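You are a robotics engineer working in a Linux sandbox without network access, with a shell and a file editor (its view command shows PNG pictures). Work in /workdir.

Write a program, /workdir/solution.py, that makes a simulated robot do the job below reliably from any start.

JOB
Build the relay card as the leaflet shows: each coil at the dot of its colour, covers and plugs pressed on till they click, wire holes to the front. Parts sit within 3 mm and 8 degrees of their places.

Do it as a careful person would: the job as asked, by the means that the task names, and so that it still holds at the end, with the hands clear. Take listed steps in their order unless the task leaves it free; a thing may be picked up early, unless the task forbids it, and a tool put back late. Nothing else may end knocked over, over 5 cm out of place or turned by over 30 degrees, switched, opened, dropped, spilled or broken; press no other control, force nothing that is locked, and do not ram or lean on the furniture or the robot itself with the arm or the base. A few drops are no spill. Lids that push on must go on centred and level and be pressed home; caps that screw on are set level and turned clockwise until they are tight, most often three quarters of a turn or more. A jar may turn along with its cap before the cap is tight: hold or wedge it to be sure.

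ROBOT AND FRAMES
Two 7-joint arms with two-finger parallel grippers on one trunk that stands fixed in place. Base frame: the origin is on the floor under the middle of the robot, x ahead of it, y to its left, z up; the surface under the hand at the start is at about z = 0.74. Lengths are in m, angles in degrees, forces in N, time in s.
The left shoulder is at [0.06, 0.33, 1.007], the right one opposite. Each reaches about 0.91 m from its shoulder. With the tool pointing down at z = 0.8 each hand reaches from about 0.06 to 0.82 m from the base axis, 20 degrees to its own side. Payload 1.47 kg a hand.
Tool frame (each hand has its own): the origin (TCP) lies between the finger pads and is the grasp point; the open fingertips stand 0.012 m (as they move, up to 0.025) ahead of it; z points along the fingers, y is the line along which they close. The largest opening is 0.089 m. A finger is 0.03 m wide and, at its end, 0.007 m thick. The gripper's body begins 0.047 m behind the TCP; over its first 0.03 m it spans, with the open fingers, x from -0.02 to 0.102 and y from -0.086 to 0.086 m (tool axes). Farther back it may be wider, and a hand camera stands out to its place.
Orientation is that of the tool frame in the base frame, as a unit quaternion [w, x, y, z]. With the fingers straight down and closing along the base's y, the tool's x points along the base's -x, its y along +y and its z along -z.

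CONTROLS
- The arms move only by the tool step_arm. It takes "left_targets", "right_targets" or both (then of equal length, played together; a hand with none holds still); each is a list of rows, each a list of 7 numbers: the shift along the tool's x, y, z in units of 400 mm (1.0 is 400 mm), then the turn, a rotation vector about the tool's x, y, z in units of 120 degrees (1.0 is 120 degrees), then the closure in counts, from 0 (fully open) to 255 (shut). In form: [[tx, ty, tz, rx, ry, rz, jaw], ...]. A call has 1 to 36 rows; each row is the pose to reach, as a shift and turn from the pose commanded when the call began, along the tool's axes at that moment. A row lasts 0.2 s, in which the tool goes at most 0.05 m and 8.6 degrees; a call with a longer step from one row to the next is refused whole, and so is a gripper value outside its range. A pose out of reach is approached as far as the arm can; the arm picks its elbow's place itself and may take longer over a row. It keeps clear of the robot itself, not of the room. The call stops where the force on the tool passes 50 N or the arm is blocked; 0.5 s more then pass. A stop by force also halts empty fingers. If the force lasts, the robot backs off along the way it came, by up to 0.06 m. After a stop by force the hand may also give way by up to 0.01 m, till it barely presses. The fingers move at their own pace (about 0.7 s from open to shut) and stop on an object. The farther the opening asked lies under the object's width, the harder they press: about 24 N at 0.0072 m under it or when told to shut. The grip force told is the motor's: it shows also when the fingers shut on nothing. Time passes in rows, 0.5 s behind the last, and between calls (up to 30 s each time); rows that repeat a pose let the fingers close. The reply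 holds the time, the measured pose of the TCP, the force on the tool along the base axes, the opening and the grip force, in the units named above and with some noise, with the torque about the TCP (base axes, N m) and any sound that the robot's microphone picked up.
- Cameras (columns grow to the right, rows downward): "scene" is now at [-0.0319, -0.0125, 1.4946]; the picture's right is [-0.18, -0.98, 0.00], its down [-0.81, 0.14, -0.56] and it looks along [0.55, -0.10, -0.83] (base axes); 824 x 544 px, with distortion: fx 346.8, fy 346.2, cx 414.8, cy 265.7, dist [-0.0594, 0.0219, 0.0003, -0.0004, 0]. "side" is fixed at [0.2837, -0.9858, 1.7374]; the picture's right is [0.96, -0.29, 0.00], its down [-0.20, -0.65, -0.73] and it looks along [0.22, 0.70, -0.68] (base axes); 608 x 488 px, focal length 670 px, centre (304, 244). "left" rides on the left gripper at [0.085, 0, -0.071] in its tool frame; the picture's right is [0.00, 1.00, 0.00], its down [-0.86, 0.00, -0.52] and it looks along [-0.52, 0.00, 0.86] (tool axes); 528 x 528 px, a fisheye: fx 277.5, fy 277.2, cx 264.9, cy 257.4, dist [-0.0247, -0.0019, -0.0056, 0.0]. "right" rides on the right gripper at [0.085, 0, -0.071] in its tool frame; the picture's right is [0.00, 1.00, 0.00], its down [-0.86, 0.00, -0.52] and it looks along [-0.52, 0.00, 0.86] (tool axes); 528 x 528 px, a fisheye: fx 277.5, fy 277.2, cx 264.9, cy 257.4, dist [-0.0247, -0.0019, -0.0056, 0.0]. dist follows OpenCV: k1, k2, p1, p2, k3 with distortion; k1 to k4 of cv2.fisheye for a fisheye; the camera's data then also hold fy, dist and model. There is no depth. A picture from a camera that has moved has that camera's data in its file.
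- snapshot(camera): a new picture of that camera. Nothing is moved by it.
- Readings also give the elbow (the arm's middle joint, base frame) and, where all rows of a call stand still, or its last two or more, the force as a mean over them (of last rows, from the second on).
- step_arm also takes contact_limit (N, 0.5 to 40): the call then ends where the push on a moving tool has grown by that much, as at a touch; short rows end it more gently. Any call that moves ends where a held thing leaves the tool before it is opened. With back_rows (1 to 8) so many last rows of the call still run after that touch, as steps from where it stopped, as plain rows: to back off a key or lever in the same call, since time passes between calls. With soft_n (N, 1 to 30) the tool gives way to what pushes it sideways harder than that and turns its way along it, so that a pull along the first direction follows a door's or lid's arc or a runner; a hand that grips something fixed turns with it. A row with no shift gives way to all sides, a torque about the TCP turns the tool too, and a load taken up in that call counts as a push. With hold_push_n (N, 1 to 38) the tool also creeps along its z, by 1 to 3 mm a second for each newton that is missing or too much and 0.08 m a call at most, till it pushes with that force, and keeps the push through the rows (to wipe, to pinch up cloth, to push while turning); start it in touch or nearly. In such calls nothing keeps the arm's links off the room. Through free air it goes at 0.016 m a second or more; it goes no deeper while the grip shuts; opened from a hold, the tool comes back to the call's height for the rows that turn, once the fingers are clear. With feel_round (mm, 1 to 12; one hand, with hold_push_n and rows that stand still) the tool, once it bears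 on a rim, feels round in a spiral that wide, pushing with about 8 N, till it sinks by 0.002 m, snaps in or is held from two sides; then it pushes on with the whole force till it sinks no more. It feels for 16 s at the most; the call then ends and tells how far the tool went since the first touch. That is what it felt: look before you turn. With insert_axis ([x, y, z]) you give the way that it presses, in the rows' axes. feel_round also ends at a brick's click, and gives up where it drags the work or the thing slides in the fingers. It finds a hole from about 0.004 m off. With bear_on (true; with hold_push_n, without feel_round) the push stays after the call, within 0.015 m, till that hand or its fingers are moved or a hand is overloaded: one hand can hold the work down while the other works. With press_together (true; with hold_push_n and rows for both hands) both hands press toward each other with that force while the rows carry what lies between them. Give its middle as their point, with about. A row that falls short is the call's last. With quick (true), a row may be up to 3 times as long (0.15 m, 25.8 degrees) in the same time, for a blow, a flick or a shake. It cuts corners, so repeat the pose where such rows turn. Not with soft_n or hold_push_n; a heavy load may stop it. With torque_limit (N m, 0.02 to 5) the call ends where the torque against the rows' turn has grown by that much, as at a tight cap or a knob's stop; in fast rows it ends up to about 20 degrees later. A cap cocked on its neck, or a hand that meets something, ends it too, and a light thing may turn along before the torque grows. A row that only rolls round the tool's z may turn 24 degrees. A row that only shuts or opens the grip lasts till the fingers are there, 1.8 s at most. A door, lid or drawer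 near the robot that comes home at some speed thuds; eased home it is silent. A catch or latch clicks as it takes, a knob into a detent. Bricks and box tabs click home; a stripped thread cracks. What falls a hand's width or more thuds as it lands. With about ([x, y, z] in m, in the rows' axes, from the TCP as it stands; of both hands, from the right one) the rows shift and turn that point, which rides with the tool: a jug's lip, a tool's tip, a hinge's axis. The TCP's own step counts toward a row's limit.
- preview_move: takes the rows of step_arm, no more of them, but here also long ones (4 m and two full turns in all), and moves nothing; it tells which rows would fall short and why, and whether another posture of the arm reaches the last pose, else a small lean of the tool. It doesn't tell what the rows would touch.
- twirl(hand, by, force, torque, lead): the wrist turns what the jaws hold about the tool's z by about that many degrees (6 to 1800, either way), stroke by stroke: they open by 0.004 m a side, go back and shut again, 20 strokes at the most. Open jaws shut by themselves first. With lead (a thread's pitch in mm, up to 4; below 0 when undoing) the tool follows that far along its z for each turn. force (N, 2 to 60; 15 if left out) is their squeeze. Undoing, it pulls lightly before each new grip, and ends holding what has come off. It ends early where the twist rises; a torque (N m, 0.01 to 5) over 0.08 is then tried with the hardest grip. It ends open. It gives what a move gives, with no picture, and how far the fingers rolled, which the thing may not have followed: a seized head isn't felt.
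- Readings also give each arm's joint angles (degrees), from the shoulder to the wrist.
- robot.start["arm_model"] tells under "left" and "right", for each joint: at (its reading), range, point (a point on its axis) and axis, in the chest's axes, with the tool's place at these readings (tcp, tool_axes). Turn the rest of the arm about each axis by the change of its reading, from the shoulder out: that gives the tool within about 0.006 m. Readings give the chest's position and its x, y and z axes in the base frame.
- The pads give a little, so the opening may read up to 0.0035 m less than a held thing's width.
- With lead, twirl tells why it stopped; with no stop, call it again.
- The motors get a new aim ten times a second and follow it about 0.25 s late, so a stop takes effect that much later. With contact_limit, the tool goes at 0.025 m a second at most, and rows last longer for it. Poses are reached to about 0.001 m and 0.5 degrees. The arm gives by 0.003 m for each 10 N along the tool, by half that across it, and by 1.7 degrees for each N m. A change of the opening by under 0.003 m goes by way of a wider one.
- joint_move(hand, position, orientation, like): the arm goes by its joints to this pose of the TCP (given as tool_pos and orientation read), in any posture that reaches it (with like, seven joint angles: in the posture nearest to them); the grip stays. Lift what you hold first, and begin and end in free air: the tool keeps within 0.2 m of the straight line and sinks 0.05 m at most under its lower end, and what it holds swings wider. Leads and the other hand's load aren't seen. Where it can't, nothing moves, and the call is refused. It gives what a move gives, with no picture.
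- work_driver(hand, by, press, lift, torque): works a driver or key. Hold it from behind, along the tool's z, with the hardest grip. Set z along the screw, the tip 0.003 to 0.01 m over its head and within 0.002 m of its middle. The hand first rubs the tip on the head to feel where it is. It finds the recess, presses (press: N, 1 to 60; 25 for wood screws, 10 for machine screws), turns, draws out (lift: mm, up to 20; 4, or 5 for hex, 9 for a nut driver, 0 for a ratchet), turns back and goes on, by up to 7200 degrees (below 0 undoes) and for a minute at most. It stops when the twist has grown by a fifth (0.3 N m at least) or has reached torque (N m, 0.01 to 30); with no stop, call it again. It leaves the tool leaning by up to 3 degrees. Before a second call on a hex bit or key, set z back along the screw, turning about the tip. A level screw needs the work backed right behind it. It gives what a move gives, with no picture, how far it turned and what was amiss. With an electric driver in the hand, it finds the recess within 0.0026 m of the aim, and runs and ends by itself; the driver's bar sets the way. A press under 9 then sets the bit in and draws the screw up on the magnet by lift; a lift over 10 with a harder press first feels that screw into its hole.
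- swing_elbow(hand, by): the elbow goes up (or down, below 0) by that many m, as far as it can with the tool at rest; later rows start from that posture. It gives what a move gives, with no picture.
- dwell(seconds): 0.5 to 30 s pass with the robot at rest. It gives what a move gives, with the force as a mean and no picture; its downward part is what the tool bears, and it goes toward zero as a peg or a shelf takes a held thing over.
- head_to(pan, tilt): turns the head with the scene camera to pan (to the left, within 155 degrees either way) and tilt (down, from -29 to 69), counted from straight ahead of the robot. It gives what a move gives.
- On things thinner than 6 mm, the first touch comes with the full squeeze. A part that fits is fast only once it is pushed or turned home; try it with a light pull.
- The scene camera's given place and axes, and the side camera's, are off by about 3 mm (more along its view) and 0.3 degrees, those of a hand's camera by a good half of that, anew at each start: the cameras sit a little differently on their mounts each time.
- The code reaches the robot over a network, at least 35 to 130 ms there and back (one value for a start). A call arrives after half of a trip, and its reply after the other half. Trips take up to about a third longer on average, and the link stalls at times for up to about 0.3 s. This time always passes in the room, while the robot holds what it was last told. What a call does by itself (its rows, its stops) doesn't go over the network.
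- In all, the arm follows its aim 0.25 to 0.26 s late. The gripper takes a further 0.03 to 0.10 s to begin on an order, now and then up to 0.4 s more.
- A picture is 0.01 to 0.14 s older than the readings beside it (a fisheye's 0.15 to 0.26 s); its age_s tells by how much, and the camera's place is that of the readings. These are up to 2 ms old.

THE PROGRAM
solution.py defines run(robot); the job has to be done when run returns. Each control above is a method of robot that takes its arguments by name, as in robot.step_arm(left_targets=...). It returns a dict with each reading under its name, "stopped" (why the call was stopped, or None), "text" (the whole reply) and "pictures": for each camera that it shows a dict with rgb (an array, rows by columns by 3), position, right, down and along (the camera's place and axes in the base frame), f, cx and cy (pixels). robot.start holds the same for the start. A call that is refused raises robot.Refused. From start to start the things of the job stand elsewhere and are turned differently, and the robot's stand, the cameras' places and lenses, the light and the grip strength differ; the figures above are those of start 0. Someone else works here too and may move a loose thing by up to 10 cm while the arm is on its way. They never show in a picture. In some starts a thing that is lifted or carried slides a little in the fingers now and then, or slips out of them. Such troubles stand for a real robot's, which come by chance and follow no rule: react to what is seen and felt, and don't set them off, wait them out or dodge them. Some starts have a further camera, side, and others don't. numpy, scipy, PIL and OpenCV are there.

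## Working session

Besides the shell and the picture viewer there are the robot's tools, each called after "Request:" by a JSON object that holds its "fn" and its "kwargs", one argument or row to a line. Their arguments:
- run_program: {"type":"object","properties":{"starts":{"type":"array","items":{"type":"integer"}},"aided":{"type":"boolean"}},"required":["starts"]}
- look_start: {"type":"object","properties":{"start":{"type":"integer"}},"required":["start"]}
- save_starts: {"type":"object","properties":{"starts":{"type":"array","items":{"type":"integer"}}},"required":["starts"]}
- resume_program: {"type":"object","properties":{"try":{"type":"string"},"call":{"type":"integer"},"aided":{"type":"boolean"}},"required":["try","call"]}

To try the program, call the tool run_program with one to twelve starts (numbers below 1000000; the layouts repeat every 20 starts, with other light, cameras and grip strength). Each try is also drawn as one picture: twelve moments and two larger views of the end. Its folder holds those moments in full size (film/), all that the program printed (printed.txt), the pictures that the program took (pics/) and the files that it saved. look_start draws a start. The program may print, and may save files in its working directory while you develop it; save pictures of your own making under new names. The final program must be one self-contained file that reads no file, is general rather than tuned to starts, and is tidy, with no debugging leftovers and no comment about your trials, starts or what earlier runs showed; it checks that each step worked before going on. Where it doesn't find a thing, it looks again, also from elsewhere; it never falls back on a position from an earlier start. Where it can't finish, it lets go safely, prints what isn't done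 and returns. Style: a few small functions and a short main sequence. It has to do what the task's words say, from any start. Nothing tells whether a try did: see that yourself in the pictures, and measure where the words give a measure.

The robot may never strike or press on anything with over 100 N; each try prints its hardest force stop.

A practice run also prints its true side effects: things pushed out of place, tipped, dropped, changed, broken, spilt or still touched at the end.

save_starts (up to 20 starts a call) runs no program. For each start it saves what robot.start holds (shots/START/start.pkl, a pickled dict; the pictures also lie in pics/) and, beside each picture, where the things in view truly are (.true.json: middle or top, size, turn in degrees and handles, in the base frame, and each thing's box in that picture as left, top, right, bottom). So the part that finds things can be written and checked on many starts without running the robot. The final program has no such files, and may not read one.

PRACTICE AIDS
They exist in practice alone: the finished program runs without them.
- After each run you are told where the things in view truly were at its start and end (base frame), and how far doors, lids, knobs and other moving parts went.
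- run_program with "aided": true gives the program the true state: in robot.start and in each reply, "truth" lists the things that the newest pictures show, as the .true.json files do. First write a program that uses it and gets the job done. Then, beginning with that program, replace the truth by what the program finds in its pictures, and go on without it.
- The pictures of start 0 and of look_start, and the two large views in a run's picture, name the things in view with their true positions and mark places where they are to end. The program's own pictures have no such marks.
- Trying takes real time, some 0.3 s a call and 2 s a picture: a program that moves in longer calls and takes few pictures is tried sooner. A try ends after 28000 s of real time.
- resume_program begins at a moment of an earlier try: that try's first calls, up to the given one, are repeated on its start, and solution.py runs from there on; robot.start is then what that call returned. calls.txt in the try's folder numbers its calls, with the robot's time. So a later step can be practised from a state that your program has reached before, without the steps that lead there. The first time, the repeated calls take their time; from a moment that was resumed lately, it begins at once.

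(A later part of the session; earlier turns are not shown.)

View /workdir/v/a.png

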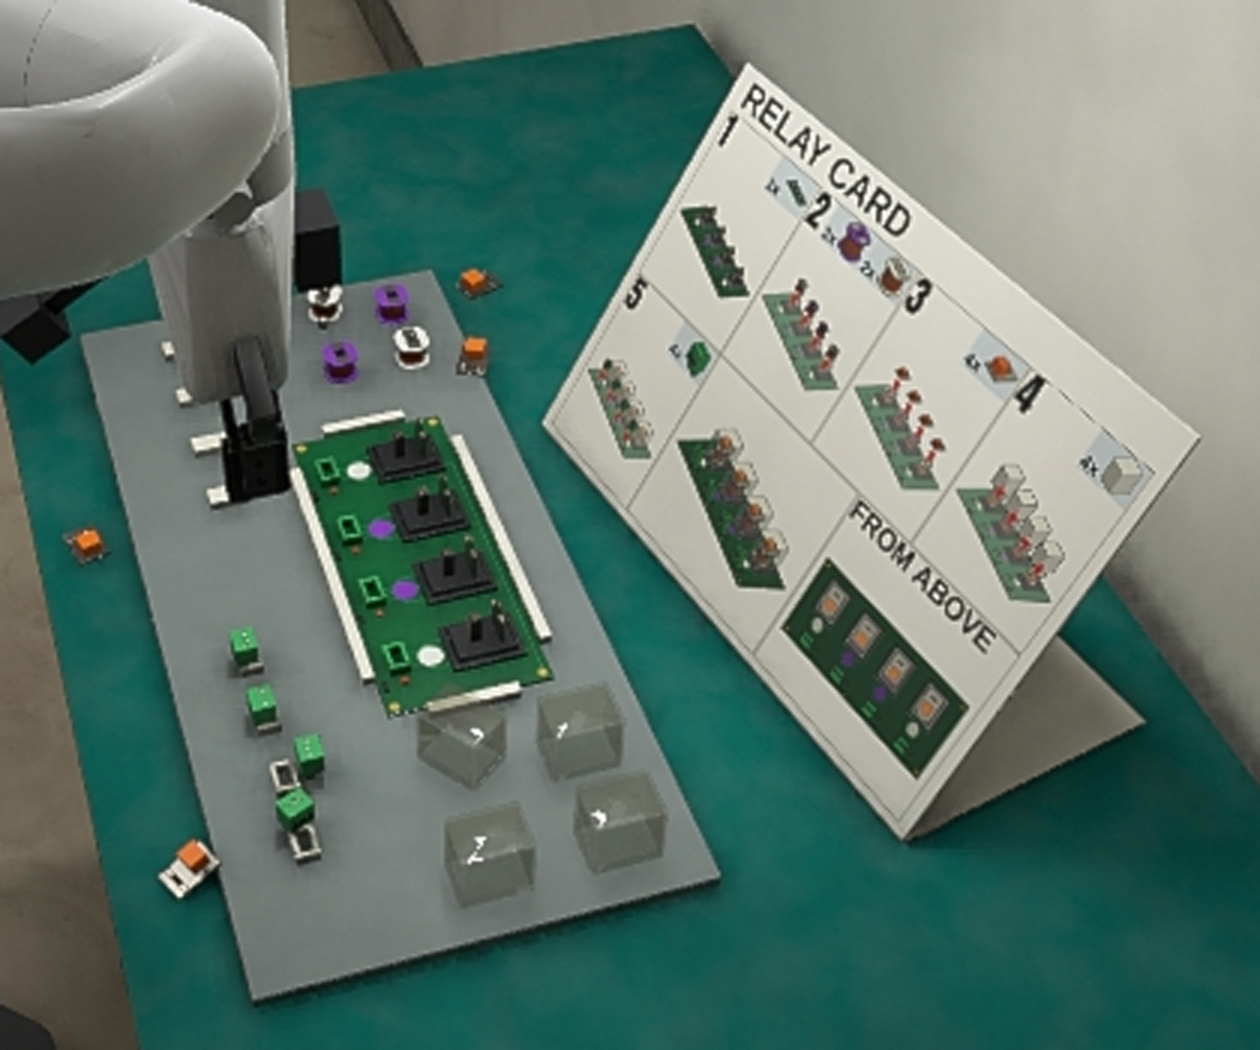

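View /workdir/v/b.png

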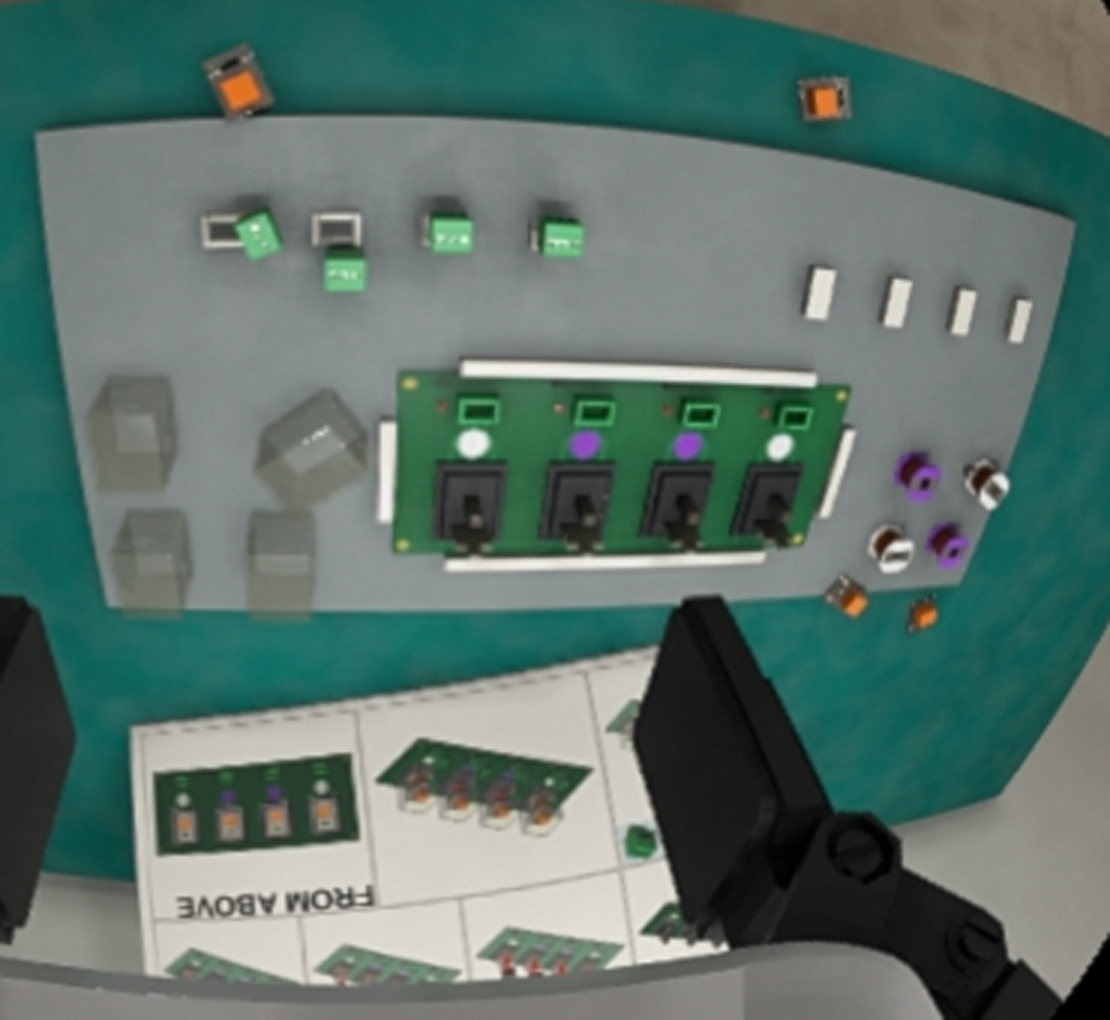

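```bash
cd /workdir; tail -n +171 lst.txt | grep -v -- "-90.0 0 \[" ; python -c "
import cv2,numpy as np
ims=[cv2.imread(f'shots/{s}/pics/000_scene.png')[120:370,220:620] for s in range(20)]
for i,m in enumerate(ims): cv2.putText(m,str(i),(5,20),0,0.7,(0,0,255),2)
cv2.imwrite('v/a.png',np.vstack([np.hstack(ims[i*4:i*4+4]) for i in range(5)]))
"
```

```text
START 10 16 [0.3978, 0.2362, 1.068] [0.376, -0.1094, 1.0839] [-0.0001, -0.0001, 1.007] [3.4, 53.9] ['scene', 'right', 'left', 'side']
    purple coil    [0.61, 0.246, 0.758] 21.0 0 [0.749, 0.768]  
    relay armature [0.414, -0.039, 0.755] -29.0 0 [0.749, 0.762]  
    relay armature [0.445, 0.222, 0.762] 4.0 26 [0.749, 0.774]  
    relay armature [0.568, 0.315, 0.746] 99.0 0 [0.74, 0.753]  
    relay armature [0.639, 0.142, 0.755] -12.0 0 [0.749, 0.762]  
    white coil     [0.551, 0.252, 0.758] 106.0 0 [0.749, 0.768]  
START 11 16 [0.426, 0.1806, 1.0361] [0.4257, -0.1815, 1.0392] [0.0, 0.0001, 1.0069] [2.1, 55.9] ['scene', 'right', 'left', 'side']
    clear relay co [0.521, -0.267, 0.77] -69.0 0 [0.749, 0.791]  
    relay armature [0.344, -0.082, 0.752] -62.0 20 [0.74, 0.763]  
    relay armature [0.387, 0.028, 0.755] 57.0 0 [0.749, 0.762]  
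    relay armature [0.451, 0.206, 0.755] -79.0 0 [0.749, 0.762]  
    relay armature [0.549, 0.333, 0.746] 101.0 0 [0.74, 0.753]  
    white coil     [0.527, 0.251, 0.758] 124.0 0 [0.749, 0.768]  
START 12 16 [0.383, 0.0804, 1.0769] [0.4248, -0.2621, 1.0625] [-0.0, 0.0, 1.007] [-14.5, 61.1] ['scene', 'right', 'left', 'side']
    clear relay co [0.426, -0.3, 0.77] -62.0 0 [0.749, 0.791]  
    purple coil    [0.424, 0.067, 0.758] -152.0 0 [0.749, 0.768]  
    relay armature [0.226, 0.094, 0.746] 90.0 0 [0.74, 0.753]  
    relay armature [0.229, -0.057, 0.746] 68.0 0 [0.74, 0.753]  
    relay armature [0.357, 0.191, 0.751] 85.0 29 [0.74, 0.762]  
    relay armature [0.554, 0.185, 0.75] -7.0 25 [0.74, 0.761]  
START 13 16 [0.4156, 0.2035, 1.0898] [0.4204, -0.1931, 1.0677] [-0.0, 0.0001, 1.007] [-11.9, 68.8] ['scene', 'right', 'left', 'side']
    green terminal [0.329, -0.199, 0.761] 175.0 0 [0.749, 0.773]  
    relay armature [0.269, -0.01, 0.755] -54.0 0 [0.749, 0.762]  
    relay armature [0.348, 0.024, 0.755] -163.0 0 [0.749, 0.762]  
    relay armature [0.527, 0.299, 0.746] 104.0 0 [0.74, 0.753]  
    relay armature [0.555, 0.243, 0.751] -19.0 28 [0.74, 0.762]  
    white coil     [0.425, 0.22, 0.758] -14.0 0 [0.749, 0.768]  
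START 14 16 [0.4345, 0.1592, 1.026] [0.4223, -0.1891, 1.0486] [-0.0, 0.0001, 1.0069] [5.2, 60.2] ['scene', 'right', 'left', 'side']
    clear relay co [0.416, -0.29, 0.77] 44.0 0 [0.749, 0.791]  
    relay armature [0.23, 0.259, 0.746] 108.0 0 [0.74, 0.753]  
    relay armature [0.256, 0.061, 0.754] -139.0 28 [0.74, 0.769]  
    relay armature [0.313, 0.311, 0.746] -147.0 0 [0.74, 0.753]  
    relay armature [0.549, 0.04, 0.752] -176.0 35 [0.74, 0.763]  
START 15 16 [0.4378, 0.1497, 1.008] [0.4366, -0.1537, 1.0184] [-0.0, -0.0001, 1.0071] [-7.0, 58.8] ['scene', 'right', 'left', 'side']
    clear relay co [0.449, -0.293, 0.77] -47.0 0 [0.749, 0.791]  
    green terminal [0.354, -0.148, 0.761] 76.0 2 [0.749, 0.773]  
    relay armature [0.276, 0.101, 0.746] -93.0 0 [0.74, 0.753]  
    relay armature [0.306, 0.238, 0.754] -62.0 27 [0.74, 0.769]  
    relay armature [0.358, 0.066, 0.761] 109.0 18 [0.749, 0.773]  
    relay armature [0.544, 0.332, 0.746] 170.0 0 [0.74, 0.753]  
    white coil     [0.493, 0.253, 0.758] -7.0 0 [0.749, 0.768]  
START 16 16 [0.546, 0.3144, 1.0028] [0.4409, -0.1407, 1.0255] [-0.0, -0.0001, 1.0071] [7.3, 54.3] ['scene', 'right', 'left', 'side']
    clear relay co [0.519, -0.238, 0.77] 11.0 0 [0.749, 0.791]  
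    clear relay co [0.597, -0.241, 0.77] 106.0 0 [0.749, 0.791]  
    green terminal [0.423, -0.011, 0.761] -58.0 0 [0.749, 0.773]  
    relay armature [0.343, 0.085, 0.746] -1.0 0 [0.74, 0.753]  
    relay armature [0.371, 0.202, 0.755] -13.0 0 [0.749, 0.762]  
    relay armature [0.392, 0.35, 0.746] 123.0 0 [0.74, 0.753]  
    relay armature [0.678, 0.298, 0.746] -49.0 0 [0.74, 0.753]  
    white coil     [0.601, 0.214, 0.758] -149.0 0 [0.749, 0.768]  
START 17 16 [0.4263, 0.18, 1.0369] [0.429, -0.1737, 1.0683] [-0.0002, 0.0, 1.0069] [-3.1, 61.5] ['scene', 'right', 'left', 'side']
    clear relay co [0.418, -0.174, 0.77] 8.0 0 [0.749, 0.791]  
    clear relay co [0.477, -0.242, 0.77] -111.0 0 [0.749, 0.791]  
    green terminal [0.306, -0.145, 0.761] 145.0 2 [0.749, 0.773]  
    relay armature [0.233, 0.112, 0.746] -123.0 0 [0.74, 0.753]  
    relay armature [0.28, 0.317, 0.755] 103.0 0 [0.749, 0.762]  
    relay armature [0.286, 0.05, 0.755] 130.0 0 [0.749, 0.762]  
    relay armature [0.387, 0.338, 0.752] -98.0 30 [0.74, 0.764]  
START 18 16 [0.4221, 0.3271, 1.0085] [0.3899, -0.0367, 1.0571] [-0.0001, 0.0001, 1.007] [2.3, 61.1] ['scene', 'right', 'left', 'side']
    clear relay co [0.474, -0.101, 0.77] 0.0 0 [0.749, 0.791]  
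    green terminal [0.299, -0.063, 0.761] 114.0 2 [0.749, 0.773]  
    relay armature [0.251, 0.334, 0.753] 105.0 21 [0.74, 0.765]  
    relay armature [0.285, 0.291, 0.755] 85.0 0 [0.749, 0.762]  
    relay armature [0.312, 0.095, 0.755] -20.0 0 [0.749, 0.762]  
    relay armature [0.356, -0.025, 0.755] 21.0 0 [0.749, 0.762]  
START 19 16 [0.4608, 0.0438, 0.9935] [0.5693, -0.3409, 0.9874] [-0.0001, -0.0, 1.0071] [-12.9, 52.8] ['scene', 'right', 'left', 'side']
    clear relay co [0.574, -0.382, 0.77] 9.0 0 [0.749, 0.791]  
    green terminal [0.428, -0.314, 0.761] -99.0 2 [0.749, 0.773]  
    relay armature [0.434, -0.105, 0.755] 6.0 0 [0.749, 0.762]  
    relay armature [0.483, 0.097, 0.755] -95.0 0 [0.749, 0.762]  
    relay armature [0.553, 0.199, 0.75] 27.0 24 [0.74, 0.761]  
    relay armature [0.64, -0.177, 0.755] -159.0 0 [0.749, 0.762]  
```

View /workdir/v/a.png

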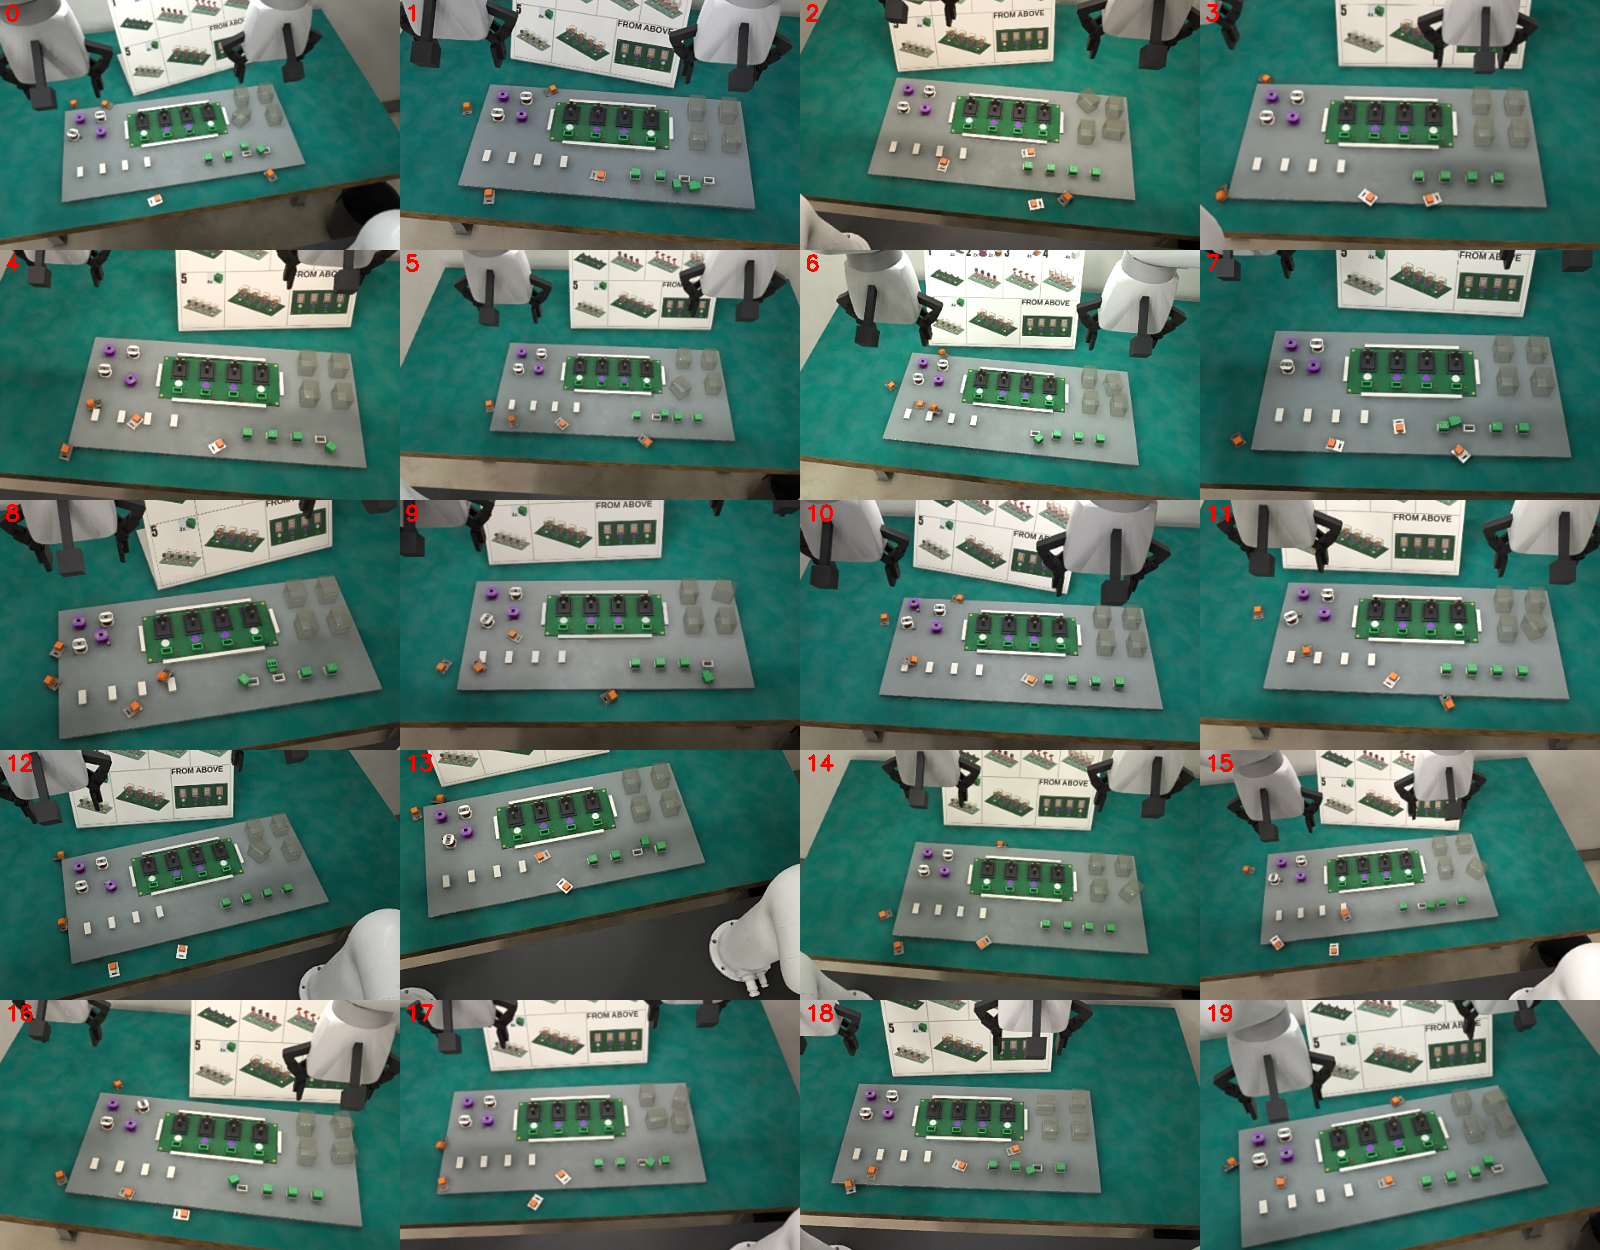

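```bash
cd /workdir; cat > exlib.py <<'E'
import numpy as np, cv2, pickle, time
from scipy.spatial.transform import Rotation as Rot
def quat2R(q): return Rot.from_quat([q[1],q[2],q[3],q[0]]).as_matrix()
def Rz(a): return Rot.from_euler('z',a,degrees=True).as_matrix()
def Ry(a): return Rot.from_euler('y',a,degrees=True).as_matrix()
def Rx(a): return Rot.from_euler('x',a,degrees=True).as_matrix()
DOWN=np.diag([-1.,1,-1])
class Arm:
    def __init__(s,robot,h,S): s.r=robot; s.h=h; s.S=S; s.jaw=0
    @property
    def p(s): return np.array(s.S['last'][s.h+'_tool_pos'])
    @property
    def R(s): return quat2R(s.S['last'][s.h+'_orientation'])
    def go(s,p=None,R=None,jaw=None,step=0.04,hold=0,**k):
        p=s.p if p is None else np.array(p,float); R=s.R if R is None else R
        if jaw is not None: s.jaw=jaw
        d=s.R.T@(p-s.p); w=np.degrees(Rot.from_matrix(s.R.T@R).as_rotvec())
        n=int(max(1,np.ceil(np.linalg.norm(d)/step),np.ceil(np.linalg.norm(w)/8)))
        rows=[[*(d*i/n/0.4),*(w*i/n/120),s.jaw] for i in range(1,n+1)]
        rows+=[rows[-1]]*hold
        o=s.r.step_arm(**{s.h+'_targets':[[float(v) for v in r] for r in rows]},**k); s.S['last']=o
        print(s.h,'go',np.round(p,4),'->',s.p,'err',np.round((s.p-p)*1000,1),np.round(np.degrees(Rot.from_matrix(s.R@R.T).as_rotvec()),2),o['stopped'],'F',o[s.h+'_contact_force'],'w',o[s.h+'_gripper_width'],o[s.h+'_gripper_force'],'J',o[s.h+'_joint angles'],list(o['pictures']), o['clock'])
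        return o
    def snap(s,name,cam=None):
        o=s.r.snapshot(camera=cam or s.h)
        pic=o['pictures'][cam or s.h]
        pickle.dump(dict(pic=pic,p=s.p,R=s.R,truth=o.get('truth'),w=s.S['last'][s.h+'_gripper_width']),open(name+'.pkl','wb'))
        return o
E
cat exlib.py > solution.py; cat >> solution.py <<'E'
def run(robot):
    S={'last':robot.start}; L=Arm(robot,'left',S); R=Arm(robot,'right',S)
    print(robot.start['truth'])
    O=np.array([0.45,-0.1,0.749])
    o=L.go([0.35,0.3,1.0],DOWN); print(o['text']); print(o.keys())
    R.go(O+[0.03,-0.05,0.2],Ry(-20)@DOWN); o=R.snap('leaf1'); print(o['text'],o.keys())
    R.go(O+[0.03,-0.13,0.2],Ry(-20)@DOWN); R.snap('leaf2')
    R.go(O+[0.03,0.03,0.2],Ry(-20)@DOWN); R.snap('leaf3')
    R.go(O+[0.01,-0.03,0.07],DOWN); R.snap('card1')
    R.go(O+[0.01,-0.03,0.07],Rz(90)@DOWN); R.snap('card2')
    R.go(O+[0.01,-0.03,0.07],DOWN)
    R.go(O+[0.01,-0.03,0.07],Rz(-90)@DOWN); R.snap('card3')
    R.go(O+[-0.03,-0.03,0.07],Ry(-30)@DOWN); R.snap('card4')
    R.go(O+[-0.04,-0.21,0.08],DOWN); R.snap('cov1')
    R.go(O+[-0.14,-0.15,0.06],DOWN); R.snap('plug1')
    R.go(O+[-0.14,-0.15,0.06],Rz(-90)@DOWN); R.snap('plug2')
    R.go(O+[-0.14,-0.15,0.06],Ry(-30)@DOWN); R.snap('plug3')
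    R.go([0.35,-0.35,1.0],DOWN)
    for j in (50,100,150,200,225,255):
        R.go(jaw=j,hold=3); R.snap('jaw%d'%j)
    L.go([0.46,0.12,0.81],DOWN); L.snap('coil1')
    L.go([0.46,0.14,0.80],Ry(-30)@DOWN); L.snap('coil2')
    L.go([0.294,0.047,0.80],DOWN); L.snap('arm1')
    L.go([0.294,0.047,0.79],Ry(-35)@DOWN); L.snap('arm2')
    L.go([0.352,-0.019,0.80],Ry(-35)@DOWN); L.snap('arm3')
E
```

```text
(no output)
```

Request:
{"fn": "run_program", "kwargs": {
  "starts": [8],
  "aided": true
}}

```text
start 8: the program ran to its end; ended at 55 s after 47 calls; force stops 0; side effects: none; picture: runs/002_start8/film.png
truly, at the start (base frame, m): white coil middle [0.495, 0.08, 0.758], turned -90.0 degrees; relay armature middle [0.352, -0.019, 0.76], turned -127.0 degrees; purple coil middle [0.495, 0.135, 0.758], turned -90.0 degrees; relay armature middle [0.442, 0.18, 0.755], turned 57.0 degrees; purple coil middle [0.454, 0.092, 0.758], turned -81.0 degrees; relay armature middle [0.373, 0.192, 0.752], turned 139.0 degrees; white coil middle [0.44, 0.135, 0.758], turned -90.0 degrees; relay armature middle [0.294, 0.047, 0.755], turned 28.0 degrees; clear relay cover middle [0.49, -0.31, 0.77], turned -90.0 degrees; green terminal plug middle [0.313, -0.162, 0.761], turned 33.0 degrees; clear relay cover middle [0.49, -0.38, 0.77], turned -90.0 degrees; green terminal plug middle [0.338, -0.223, 0.756], turned -90.0 degrees; clear relay cover middle [0.41, -0.31, 0.77], turned -90.0 degrees; green terminal plug middle [0.31, -0.28, 0.761], turned -90.0 degrees; clear relay cover middle [0.41, -0.38, 0.77], turned -90.0 degrees; green terminal plug middle [0.31, -0.33, 0.761], turned -90.0 degrees
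truly, at the end (base frame, m): white coil middle [0.495, 0.08, 0.758], turned -90.0 degrees; relay armature middle [0.352, -0.019, 0.76], turned -127.0 degrees; purple coil middle [0.495, 0.135, 0.758], turned -90.0 degrees; relay armature middle [0.442, 0.18, 0.755], turned 57.0 degrees; purple coil middle [0.454, 0.092, 0.758], turned -81.0 degrees; relay armature middle [0.373, 0.192, 0.752], turned 139.0 degrees; white coil middle [0.44, 0.135, 0.758], turned -90.0 degrees; relay armature middle [0.294, 0.047, 0.755], turned 28.0 degrees; clear relay cover middle [0.49, -0.31, 0.77], turned -90.0 degrees; green terminal plug middle [0.313, -0.162, 0.761], turned 33.0 degrees; clear relay cover middle [0.49, -0.38, 0.77], turned -90.0 degrees; green terminal plug middle [0.338, -0.223, 0.756], turned -90.0 degrees; clear relay cover middle [0.357, -0.31, 0.77], turned -101.0 degrees; green terminal plug middle [0.31, -0.28, 0.761], turned -90.0 degrees; clear relay cover middle [0.41, -0.38, 0.77], turned -90.0 degrees; green terminal plug middle [0.31, -0.33, 0.761], turned -90.0 degrees
4.5, 102.4, 162.1, -76.2, 88.6, -18.8] [] 27.4
right go [ 0.31  -0.25   0.809] -> [ 0.3095 -0.2502  0.809 ] err [-0.5 -0.2  0. ] [  5.     5.01 -18.21] None F [-0.2, -0.3, 0.0] w 0.0886 0.1 J [-148.8, 34.9, 157.5, 181.1, -71.0, 21.8, -85.6] [] 31.7
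right go [ 0.35 -0.35  1.  ] -> [ 0.3097 -0.2502  0.8092] err [ -40.3   99.8 -190.8] [  0.12 -24.71 -19.14] None F [0.1, 0.0, 0.1] w 0.0886 0.1 J [-148.7, 34.9, 157.4, 181.1, -71.0, 21.9, -85.6] [] 32.6
right go [ 0.3097 -0.2502  0.8092] -> [ 0.3097 -0.2502  0.8092] err [0. 0. 0.] [0. 0. 0.] None F [0.0, 0.0, 1.2] w 0.0722 0.0 J [-148.7, 34.9, 157.4, 181.1, -71.0, 21.9, -85.6] [] 34.3
right go [ 0.3097 -0.2502  0.8092] -> [ 0.3097 -0.2502  0.8092] err [0. 0. 0.] [0. 0. 0.] None F [0.5, 0.7, 0.0] w 0.0539 0.0 J [-148.7, 34.9, 157.4, 181.1, -71.0, 21.9, -85.6] [] 36.5
right go [ 0.3097 -0.2502  0.8092] -> [ 0.3097 -0.2502  0.8092] err [0. 0. 0.] [0. 0. 0.] None F [0.5, -0.5, 0.1] w 0.037 0.1 J [-148.7, 34.9, 157.4, 181.1, -71.0, 21.9, -85.6] [] 38.3
right go [ 0.3097 -0.2502  0.8092] -> [ 0.3097 -0.2502  0.8092] err [0. 0. 0.] [0. 0. 0.] None F [-0.4, 0.0, -0.1] w 0.0188 0.0 J [-148.7, 34.9, 157.4, 181.1, -71.0, 21.9, -85.6] [] 40.1
right go [ 0.3097 -0.2502  0.8092] -> [ 0.3097 -0.2502  0.8092] err [0. 0. 0.] [0. 0. 0.] None F [1.2, -0.5, -0.9] w 0.0109 0.1 J [-148.7, 34.9, 157.4, 181.1, -71.0, 21.9, -85.6] [] 41.8
right go [ 0.3097 -0.2502  0.8092] -> [ 0.3097 -0.2502  0.8092] err [0. 0. 0.] [0. 0. 0.] None F [-0.7, 0.3, 0.1] w 0.0 18.4 J [-148.7, 34.9, 157.4, 181.1, -71.0, 21.9, -85.6] [] 43.6
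left go [0.46 0.12 0.81] -> [0.4599 0.1199 0.8127] err [-0.1 -0.1  2.7] [0.23 0.11 0.11] None F [0.6, -0.1, -0.4] w 0.0889 0.2 J [40.3, 11.2, -12.5, 131.7, 3.8, 37.6, -154.9] [] 46.0
left go [0.46 0.14 0.8 ] -> [0.4602 0.1387 0.7991] err [ 0.2 -1.3 -0.9] [-0.14 -0.27  0.08] None F [0.1, 0.1, -0.5] w 0.0889 0.0 J [68.7, 11.3, -47.9, 144.2, -87.1, 3.2, -70.1] [] 47.8
left go [0.294 0.047 0.8  ] -> [0.293  0.0512 0.7985] err [-1.   4.2 -1.5] [-0.34  0.11 -0.11] None F [-0.1, 0.2, 1.1] w 0.0889 0.0 J [74.4, -1.4, -24.5, 150.8, -0.7, 30.3, -129.6] [] 50.3
left go [0.294 0.047 0.79 ] -> [0.2933 0.0453 0.7893] err [-0.7 -1.7 -0.7] [0.22 0.09 0.07] None F [0.4, -0.5, 0.6] w 0.0889 0.1 J [73.2, 0.0, -13.5, 155.1, -80.3, 30.2, -46.7] [] 53.0
left go [ 0.352 -0.019  0.8  ] -> [ 0.3519 -0.0222  0.7994] err [-0.1 -3.2 -0.6] [0.33 0.2  0.1 ] None F [-0.1, 0.4, -0.4] w 0.0889 0.1 J [70.4, 11.0, -13.3, 139.7, -71.3, 28.2, -57.9] [] 54.3
```

```bash
cd /workdir; ls runs/002_start8 runs/002_start8/pics; tail -n +2 runs/002_start8/printed.txt | cut -c1-400 | head -60; cat runs/002_start8/calls.txt | cut -c1-200 | head -30
```

```text
runs/002_start8:
arm1.pkl
arm2.pkl
arm3.pkl
calls.txt
card1.pkl
card2.pkl
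card3.pkl
card4.pkl
coil1.pkl
coil2.pkl
cov1.pkl
film
film.png
jaw100.pkl
jaw150.pkl
jaw200.pkl
jaw225.pkl
jaw255.pkl
jaw50.pkl
leaf1.pkl
leaf2.pkl
leaf3.pkl
pics
plug1.pkl
plug2.pkl
plug3.pkl
printed.txt
solution.py

runs/002_start8/pics:
000_left.json
000_left.png
000_right.json
000_right.png
000_scene.json
000_scene.png
000_side.json
000_side.png
003_right.json
003_right.png
006_right.json
006_right.png
008_right.json
008_right.png
010_right.json
010_right.png
013_right.json
013_right.png
017_right.json
017_right.png
019_right.json
019_right.png
021_right.json
021_right.png
024_right.json
024_right.png
026_right.json
026_right.png
029_right.json
029_right.png
032_right.json
032_right.png
034_right.json
034_right.png
037_right.json
037_right.png
039_right.json
039_right.png
041_right.json
041_right.png
044_right.json
044_right.png
046_left.json
046_left.png
048_left.json
048_left.png
051_left.json
051_left.png
053_left.json
053_left.png
055_left.json
055_left.png
left go [0.35 0.3  1.  ] -> [0.3513 0.3005 1.0001] err [1.3 0.5 0.1] [0. 0. 0.] None F [0.3, -0.8, 0.4] w 0.0889 0.0 J [28.8, -39.1, -18.3, 143.6, -11.9, 74.4, -162.3] [] 2.8
clock: 2.8
left_tool_pos: [0.3513, 0.3005, 1.0001]
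left_orientation: [0.0, 0.0, 1.0, 0.0]
left_contact_force: [0.3, -0.8, 0.4]
left_ft_torque: [-0.01, 0.02, 0.04]
left_gripper_width: 0.0889
left_gripper_force: 0.0
left_joint angles: [28.8, -39.1, -18.3, 143.6, -11.9, 74.4, -162.3]
left_elbow: [-0.0618, 0.4133, 1.2637]
right_tool_pos: [0.439, -0.3042, 1.051]
right_orientation: [0.0, 0.0, 1.0, 0.0]
right_contact_force: [0.0, -0.4, -1.3]
right_ft_torque: [0.0, 0.01, -0.03]
right_gripper_width: 0.0886
right_gripper_force: 0.1
right_joint angles: [77.2, -40.5, -53.5, 120.5, -31.5, 87.0, -146.7]
right_elbow: [0.0622, -0.5011, 1.2491]
left joints allow a turn about the tool's z of: [80.0, -360.0]
chest position: [-0.0, -0.0002, 1.007]
chest axes: [[1.0, 0.0, 0.0], [0.0, 1.0, 0.0], [0.0, 0.0, 1.0]]
head pan, tilt: [-9.4, 58.5]
dict_keys(['stopped', 'text', 'clock', 'left_tool_pos', 'left_orientation', 'left_contact_force', 'left_ft_torque', 'left_gripper_width', 'left_gripper_force', 'left_joint angles', 'left_elbow', 'right_tool_pos', 'right_orientation', 'right_contact_force', 'right_ft_torque', 'right_gripper_width', 'right_gripper_force', 'right_joint angles', 'right_elbow', "left joints allow a turn about the tool'
right go [ 0.48  -0.15   0.949] -> [ 0.4811 -0.1503  0.9487] err [ 1.1 -0.3 -0.3] [-0.49  0.19  0.15] None F [0.6, 0.5, -0.4] w 0.0886 0.1 J [86.9, -22.2, -57.5, 136.6, -41.7, 45.2, -124.2] [] 4.4
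taken dict_keys(['stopped', 'text', 'taken', 'truth', 'pictures'])
right go [ 0.48  -0.23   0.949] -> [ 0.4785 -0.2293  0.9502] err [-1.5  0.7  1.2] [ 0.7  -0.28  0.01] None F [-0.2, -0.3, -0.7] w 0.0886 0.1 J [76.4, -34.5, -56.9, 142.2, -49.5, 47.9, -129.0] [] 5.6
right go [ 0.48  -0.07   0.949] -> [ 0.4809 -0.0715  0.9489] err [ 0.9 -1.5 -0.1] [-0.3   0.19 -0.29] None F [-0.1, -0.1, 0.3] w 0.0886 0.1 J [96.4, -8.0, -59.9, 129.4, -28.6, 41.9, -124.5] [] 7.2
right go [ 0.46  -0.13   0.819] -> [ 0.4597 -0.1302  0.8172] err [-0.3 -0.2 -1.8] [ 0.   -0.23 -0.11] None F [-0.1, 0.3, -0.2] w 0.0886 0.0 J [83.7, 17.6, -57.3, 132.1, 22.9, 40.3, -170.0] [] 8.9
right go [ 0.46  -0.13   0.819] -> [ 0.4611 -0.1293  0.8185] err [ 1.1  0.7 -0.5] [  0.08   0.08 -17.41] None F [0.9, -0.5, 0.6] w 0.0886 0.1 J [-47.6, 96.7, 101.8, 125.3, -88.5, 103.4, -175.5] [] 12.2
right go [ 0.46  -0.13   0.819] -> [ 0.4587 -0.1291  0.818 ] err [-1.3  0.9 -1. ] [ 0.    0.   -0.23] None F [0.2, 0.0, -0.9] w 0.0886 0.0 J [-48.0, 95.2, 101.1, 125.8, -87.8, 102.0, -102.3] [] 14.9
right go [ 0.46  -0.13   0.819] -> [ 0.4597 -0.1304  0.8193] err [-0.3 -0.4  0.3] [-0.    0.16  0.16] None F [0.3, 0.6, 0.6] w 0.0886 0.1 J [-48.1, 94.8, 101.1, 125.5, -87.3, 101.9, -12.9] [] 18.0
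right go [ 0.42  -0.13   0.819] -> [ 0.4204 -0.131   0.818 ] err [ 0.4 -1.  -1. ] [-0.14 -0.27  0.08] None F [0.4, 0.3, -0.2] w 0.0886 0.0 J [-59.3, 85.3, 95.5, 154.0, -113.1, 90.9, -85.2] [] 21.1
right go [ 0.41  -0.31   0.829] -> [ 0.4098 -0.3089  0.8311] err [-0.2  1.1  2.1] [ 0.46 -0.11  0.34] None F [-0.7, -0.2, -0.1] w 0.0886 0.2 J [-87.1, 91.1, 103.1, 144.4, -79.7, 98.1, -122.2] [] 22.9
right go [ 0.31  -0.25   0.809] -> [ 0.311  -0.2499  0.8074] err [ 1.   0.1 -1.6] [-0.46  0.   -0.11] None F [0.5, -0.1, -0.6] w 0.0886 0.0 J [-89.1, 92.1, 101.8, 161.7, -79.6, 96.1, -107.1] [] 24.3
right go [ 0.31  -0.25   0.809] -> [ 0.31   -0.2501  0.8088] err [ 0.  -0.1 -0.2] [ 0.16  0.32 -0.16] None F [0.0, 1.2, -0.3] w 0.0886 0.1 J [-91.5, 84.5, 102.4, 162.1, -76.2, 88.6, -18.8] [] 27.4
right go [ 0.31  -0.25   0.809] -> [ 0.3095 -0.2502  0.809 ] err [-0.5 -0.2  0. ] [  5.     5.01 -18.21] None F [-0.2, -0.3, 0.0] w 0.0886 0.1 J [-148.8, 34.9, 157.5, 181.1, -71.0, 21.8, -85.6] [] 31.7
right go [ 0.35 -0.35  1.  ] -> [ 0.3097 -0.2502  0.8092] err [ -40.3   99.8 -190.8] [  0.12 -24.71 -19.14] None F [0.1, 0.0, 0.1] w 0.0886 0.1 J [-148.7, 34.9, 157.4, 181.1, -71.0, 21.9, -85.6] [] 32.6
right go [ 0.3097 -0.2502  0.8092] -> [ 0.3097 -0.2502  0.8092] err [0. 0. 0.] [0. 0. 0.] None F [0.0, 0.0, 1.2] w 0.0722 0.0 J [-148.7, 34.9, 157.4, 181.1, -71.0, 21.9, -85.6] [] 34.3
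right go [ 0.3097 -0.2502  0.8092] -> [ 0.3097 -0.2502  0.8092] err [0. 0. 0.] [0. 0. 0.] None F [0.5, 0.7, 0.0] w 0.0539 0.0 J [-148.7, 34.9, 157.4, 181.1, -71.0, 21.9, -85.6] [] 36.5
right go [ 0.3097 -0.2502  0.8092] -> [ 0.3097 -0.2502  0.8092] err [0. 0. 0.] [0. 0. 0.] None F [0.5, -0.5, 0.1] w 0.037 0.1 J [-148.7, 34.9, 157.4, 181.1, -71.0, 21.9, -85.6] [] 38.3
right go [ 0.3097 -0.2502  0.8092] -> [ 0.3097 -0.2502  0.8092] err [0. 0. 0.] [0. 0. 0.] None F [-0.4, 0.0, -0.1] w 0.0188 0.0 J [-148.7, 34.9, 157.4, 181.1, -71.0, 21.9, -85.6] [] 40.1
right go [ 0.3097 -0.2502  0.8092] -> [ 0.3097 -0.2502  0.8092] err [0. 0. 0.] [0. 0. 0.] None F [1.2, -0.5, -0.9] w 0.0109 0.1 J [-148.7, 34.9, 157.4, 181.1, -71.0, 21.9, -85.6] [] 41.8
right go [ 0.3097 -0.2502  0.8092] -> [ 0.3097 -0.2502  0.8092] err [0. 0. 0.] [0. 0. 0.] None F [-0.7, 0.3, 0.1] w 0.0 18.4 J [-148.7, 34.9, 157.4, 181.1, -71.0, 21.9, -85.6] [] 43.6
left go [0.46 0.12 0.81] -> [0.4599 0.1199 0.8127] err [-0.1 -0.1  2.7] [0.23 0.11 0.11] None F [0.6, -0.1, -0.4] w 0.0889 0.2 J [40.3, 11.2, -12.5, 131.7, 3.8, 37.6, -154.9] [] 46.0
left go [0.46 0.14 0.8 ] -> [0.4602 0.1387 0.7991] err [ 0.2 -1.3 -0.9] [-0.14 -0.27  0.08] None F [0.1, 0.1, -0.5] w 0.0889 0.0 J [68.7, 11.3, -47.9, 144.2, -87.1, 3.2, -70.1] [] 47.8
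left go [0.294 0.047 0.8  ] -> [0.293  0.0512 0.7985] err [-1.   4.2 -1.5] [-0.34  0.11 -0.11] None F [-0.1, 0.2, 1.1] w 0.0889 0.0 J [74.4, -1.4, -24.5, 150.8, -0.7, 30.3, -129.6] [] 50.3
left go [0.294 0.047 0.79 ] -> [0.2933 0.0453 0.7893] err [-0.7 -1.7 -0.7] [0.22 0.09 0.07] None F [0.4, -0.5, 0.6] w 0.0889 0.1 J [73.2, 0.0, -13.5, 155.1, -80.3, 30.2, -46.7] [] 53.0
left go [ 0.352 -0.019  0.8  ] -> [ 0.3519 -0.0222  0.7994] err [-0.1 -3.2 -0.6] [0.33 0.2  0.1 ] None F [-0.1, 0.4, -0.4] w 0.0889 0.1 J [70.4, 11.0, -13.3, 139.7, -71.3, 28.2, -57.9] [] 54.3
1 2.8 s step_arm
2 4.4 s step_arm
3 4.5 s snapshot
4 5.6 s step_arm
5 5.7 s snapshot
6 7.2 s step_arm
7 7.3 s snapshot
8 8.9 s step_arm
9 9.0 s snapshot
10 12.2 s step_arm
11 12.3 s snapshot
12 14.9 s step_arm
13 18.0 s step_arm
14 18.1 s snapshot
15 21.1 s step_arm
16 21.2 s snapshot
17 22.9 s step_arm
18 23.0 s snapshot
19 24.3 s step_arm
20 24.4 s snapshot
21 27.4 s step_arm
22 27.6 s snapshot
23 31.7 s step_arm
24 31.8 s snapshot
25 32.6 s step_arm
26 34.3 s step_arm
27 34.4 s snapshot
28 36.5 s step_arm
29 36.6 s snapshot
30 38.3 s step_arm
```

View /workdir/runs/002_start8/film.png

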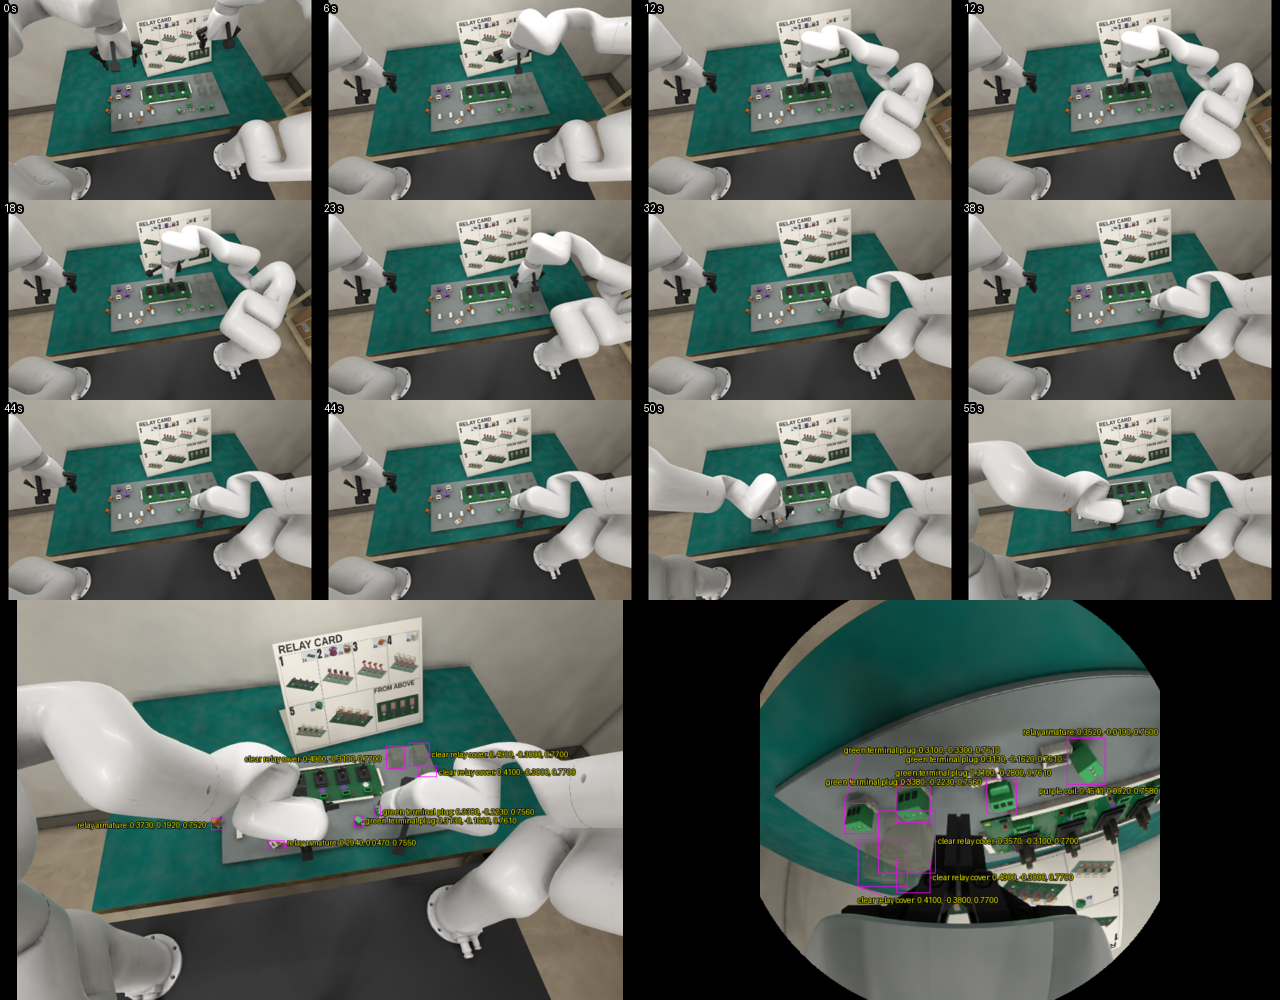

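```bash
cd /workdir; cat > vw.py <<'E'
import numpy as np, cv2, pickle
def load(f): return pickle.load(open(f,'rb'))
def camR(pic):
    M=np.array([pic['right'],pic['down'],pic['along']]).T
    u,_,v=np.linalg.svd(M); return u@v
def proj(pic,P):
    c=(np.asarray(P,float)-pic['position'])@camR(pic)
    r=np.hypot(c[...,0],c[...,1])+1e-12; th=np.arctan2(r,c[...,2]); k=pic['dist']; t2=th*th
    td=th*(1+t2*(k[0]+t2*(k[1]+t2*(k[2]+t2*k[3]))))
    return np.stack([pic['cx']+pic['f']*td*c[...,0]/r,pic['cy']+pic['fy']*td*c[...,1]/r],-1)
def crop(pic,P,half=50,z=6):
    u,v=proj(pic,P) if len(P)==3 else P
    M=np.array([[z,0,-(u-half)*z],[0,z,-(v-half)*z]],float)
    return cv2.warpAffine(pic['rgb'][...,::-1],M,(int(2*half*z),int(2*half*z)),flags=cv2.INTER_CUBIC)
def grid(ims,n):
    ims=list(ims)
    while len(ims)%n: ims.append(np.zeros_like(ims[0]))
    return np.vstack([np.hstack(ims[i:i+n]) for i in range(0,len(ims),n)])
E
python -c "
from vw import *
D='runs/002_start8/'
cv2.imwrite('v/a.png',grid([load(D+n+'.pkl')['pic']['rgb'][::-1,::-1,::-1] for n in 'leaf1 leaf2 card1 card3 card4 cov1'.split()],3))
cv2.imwrite('v/b.png',grid([load(D+n+'.pkl')['pic']['rgb'][::-1,::-1,::-1] for n in 'plug1 plug2 coil1 coil2 arm1 arm2'.split()],3))
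"
```

```text
(no output)
```

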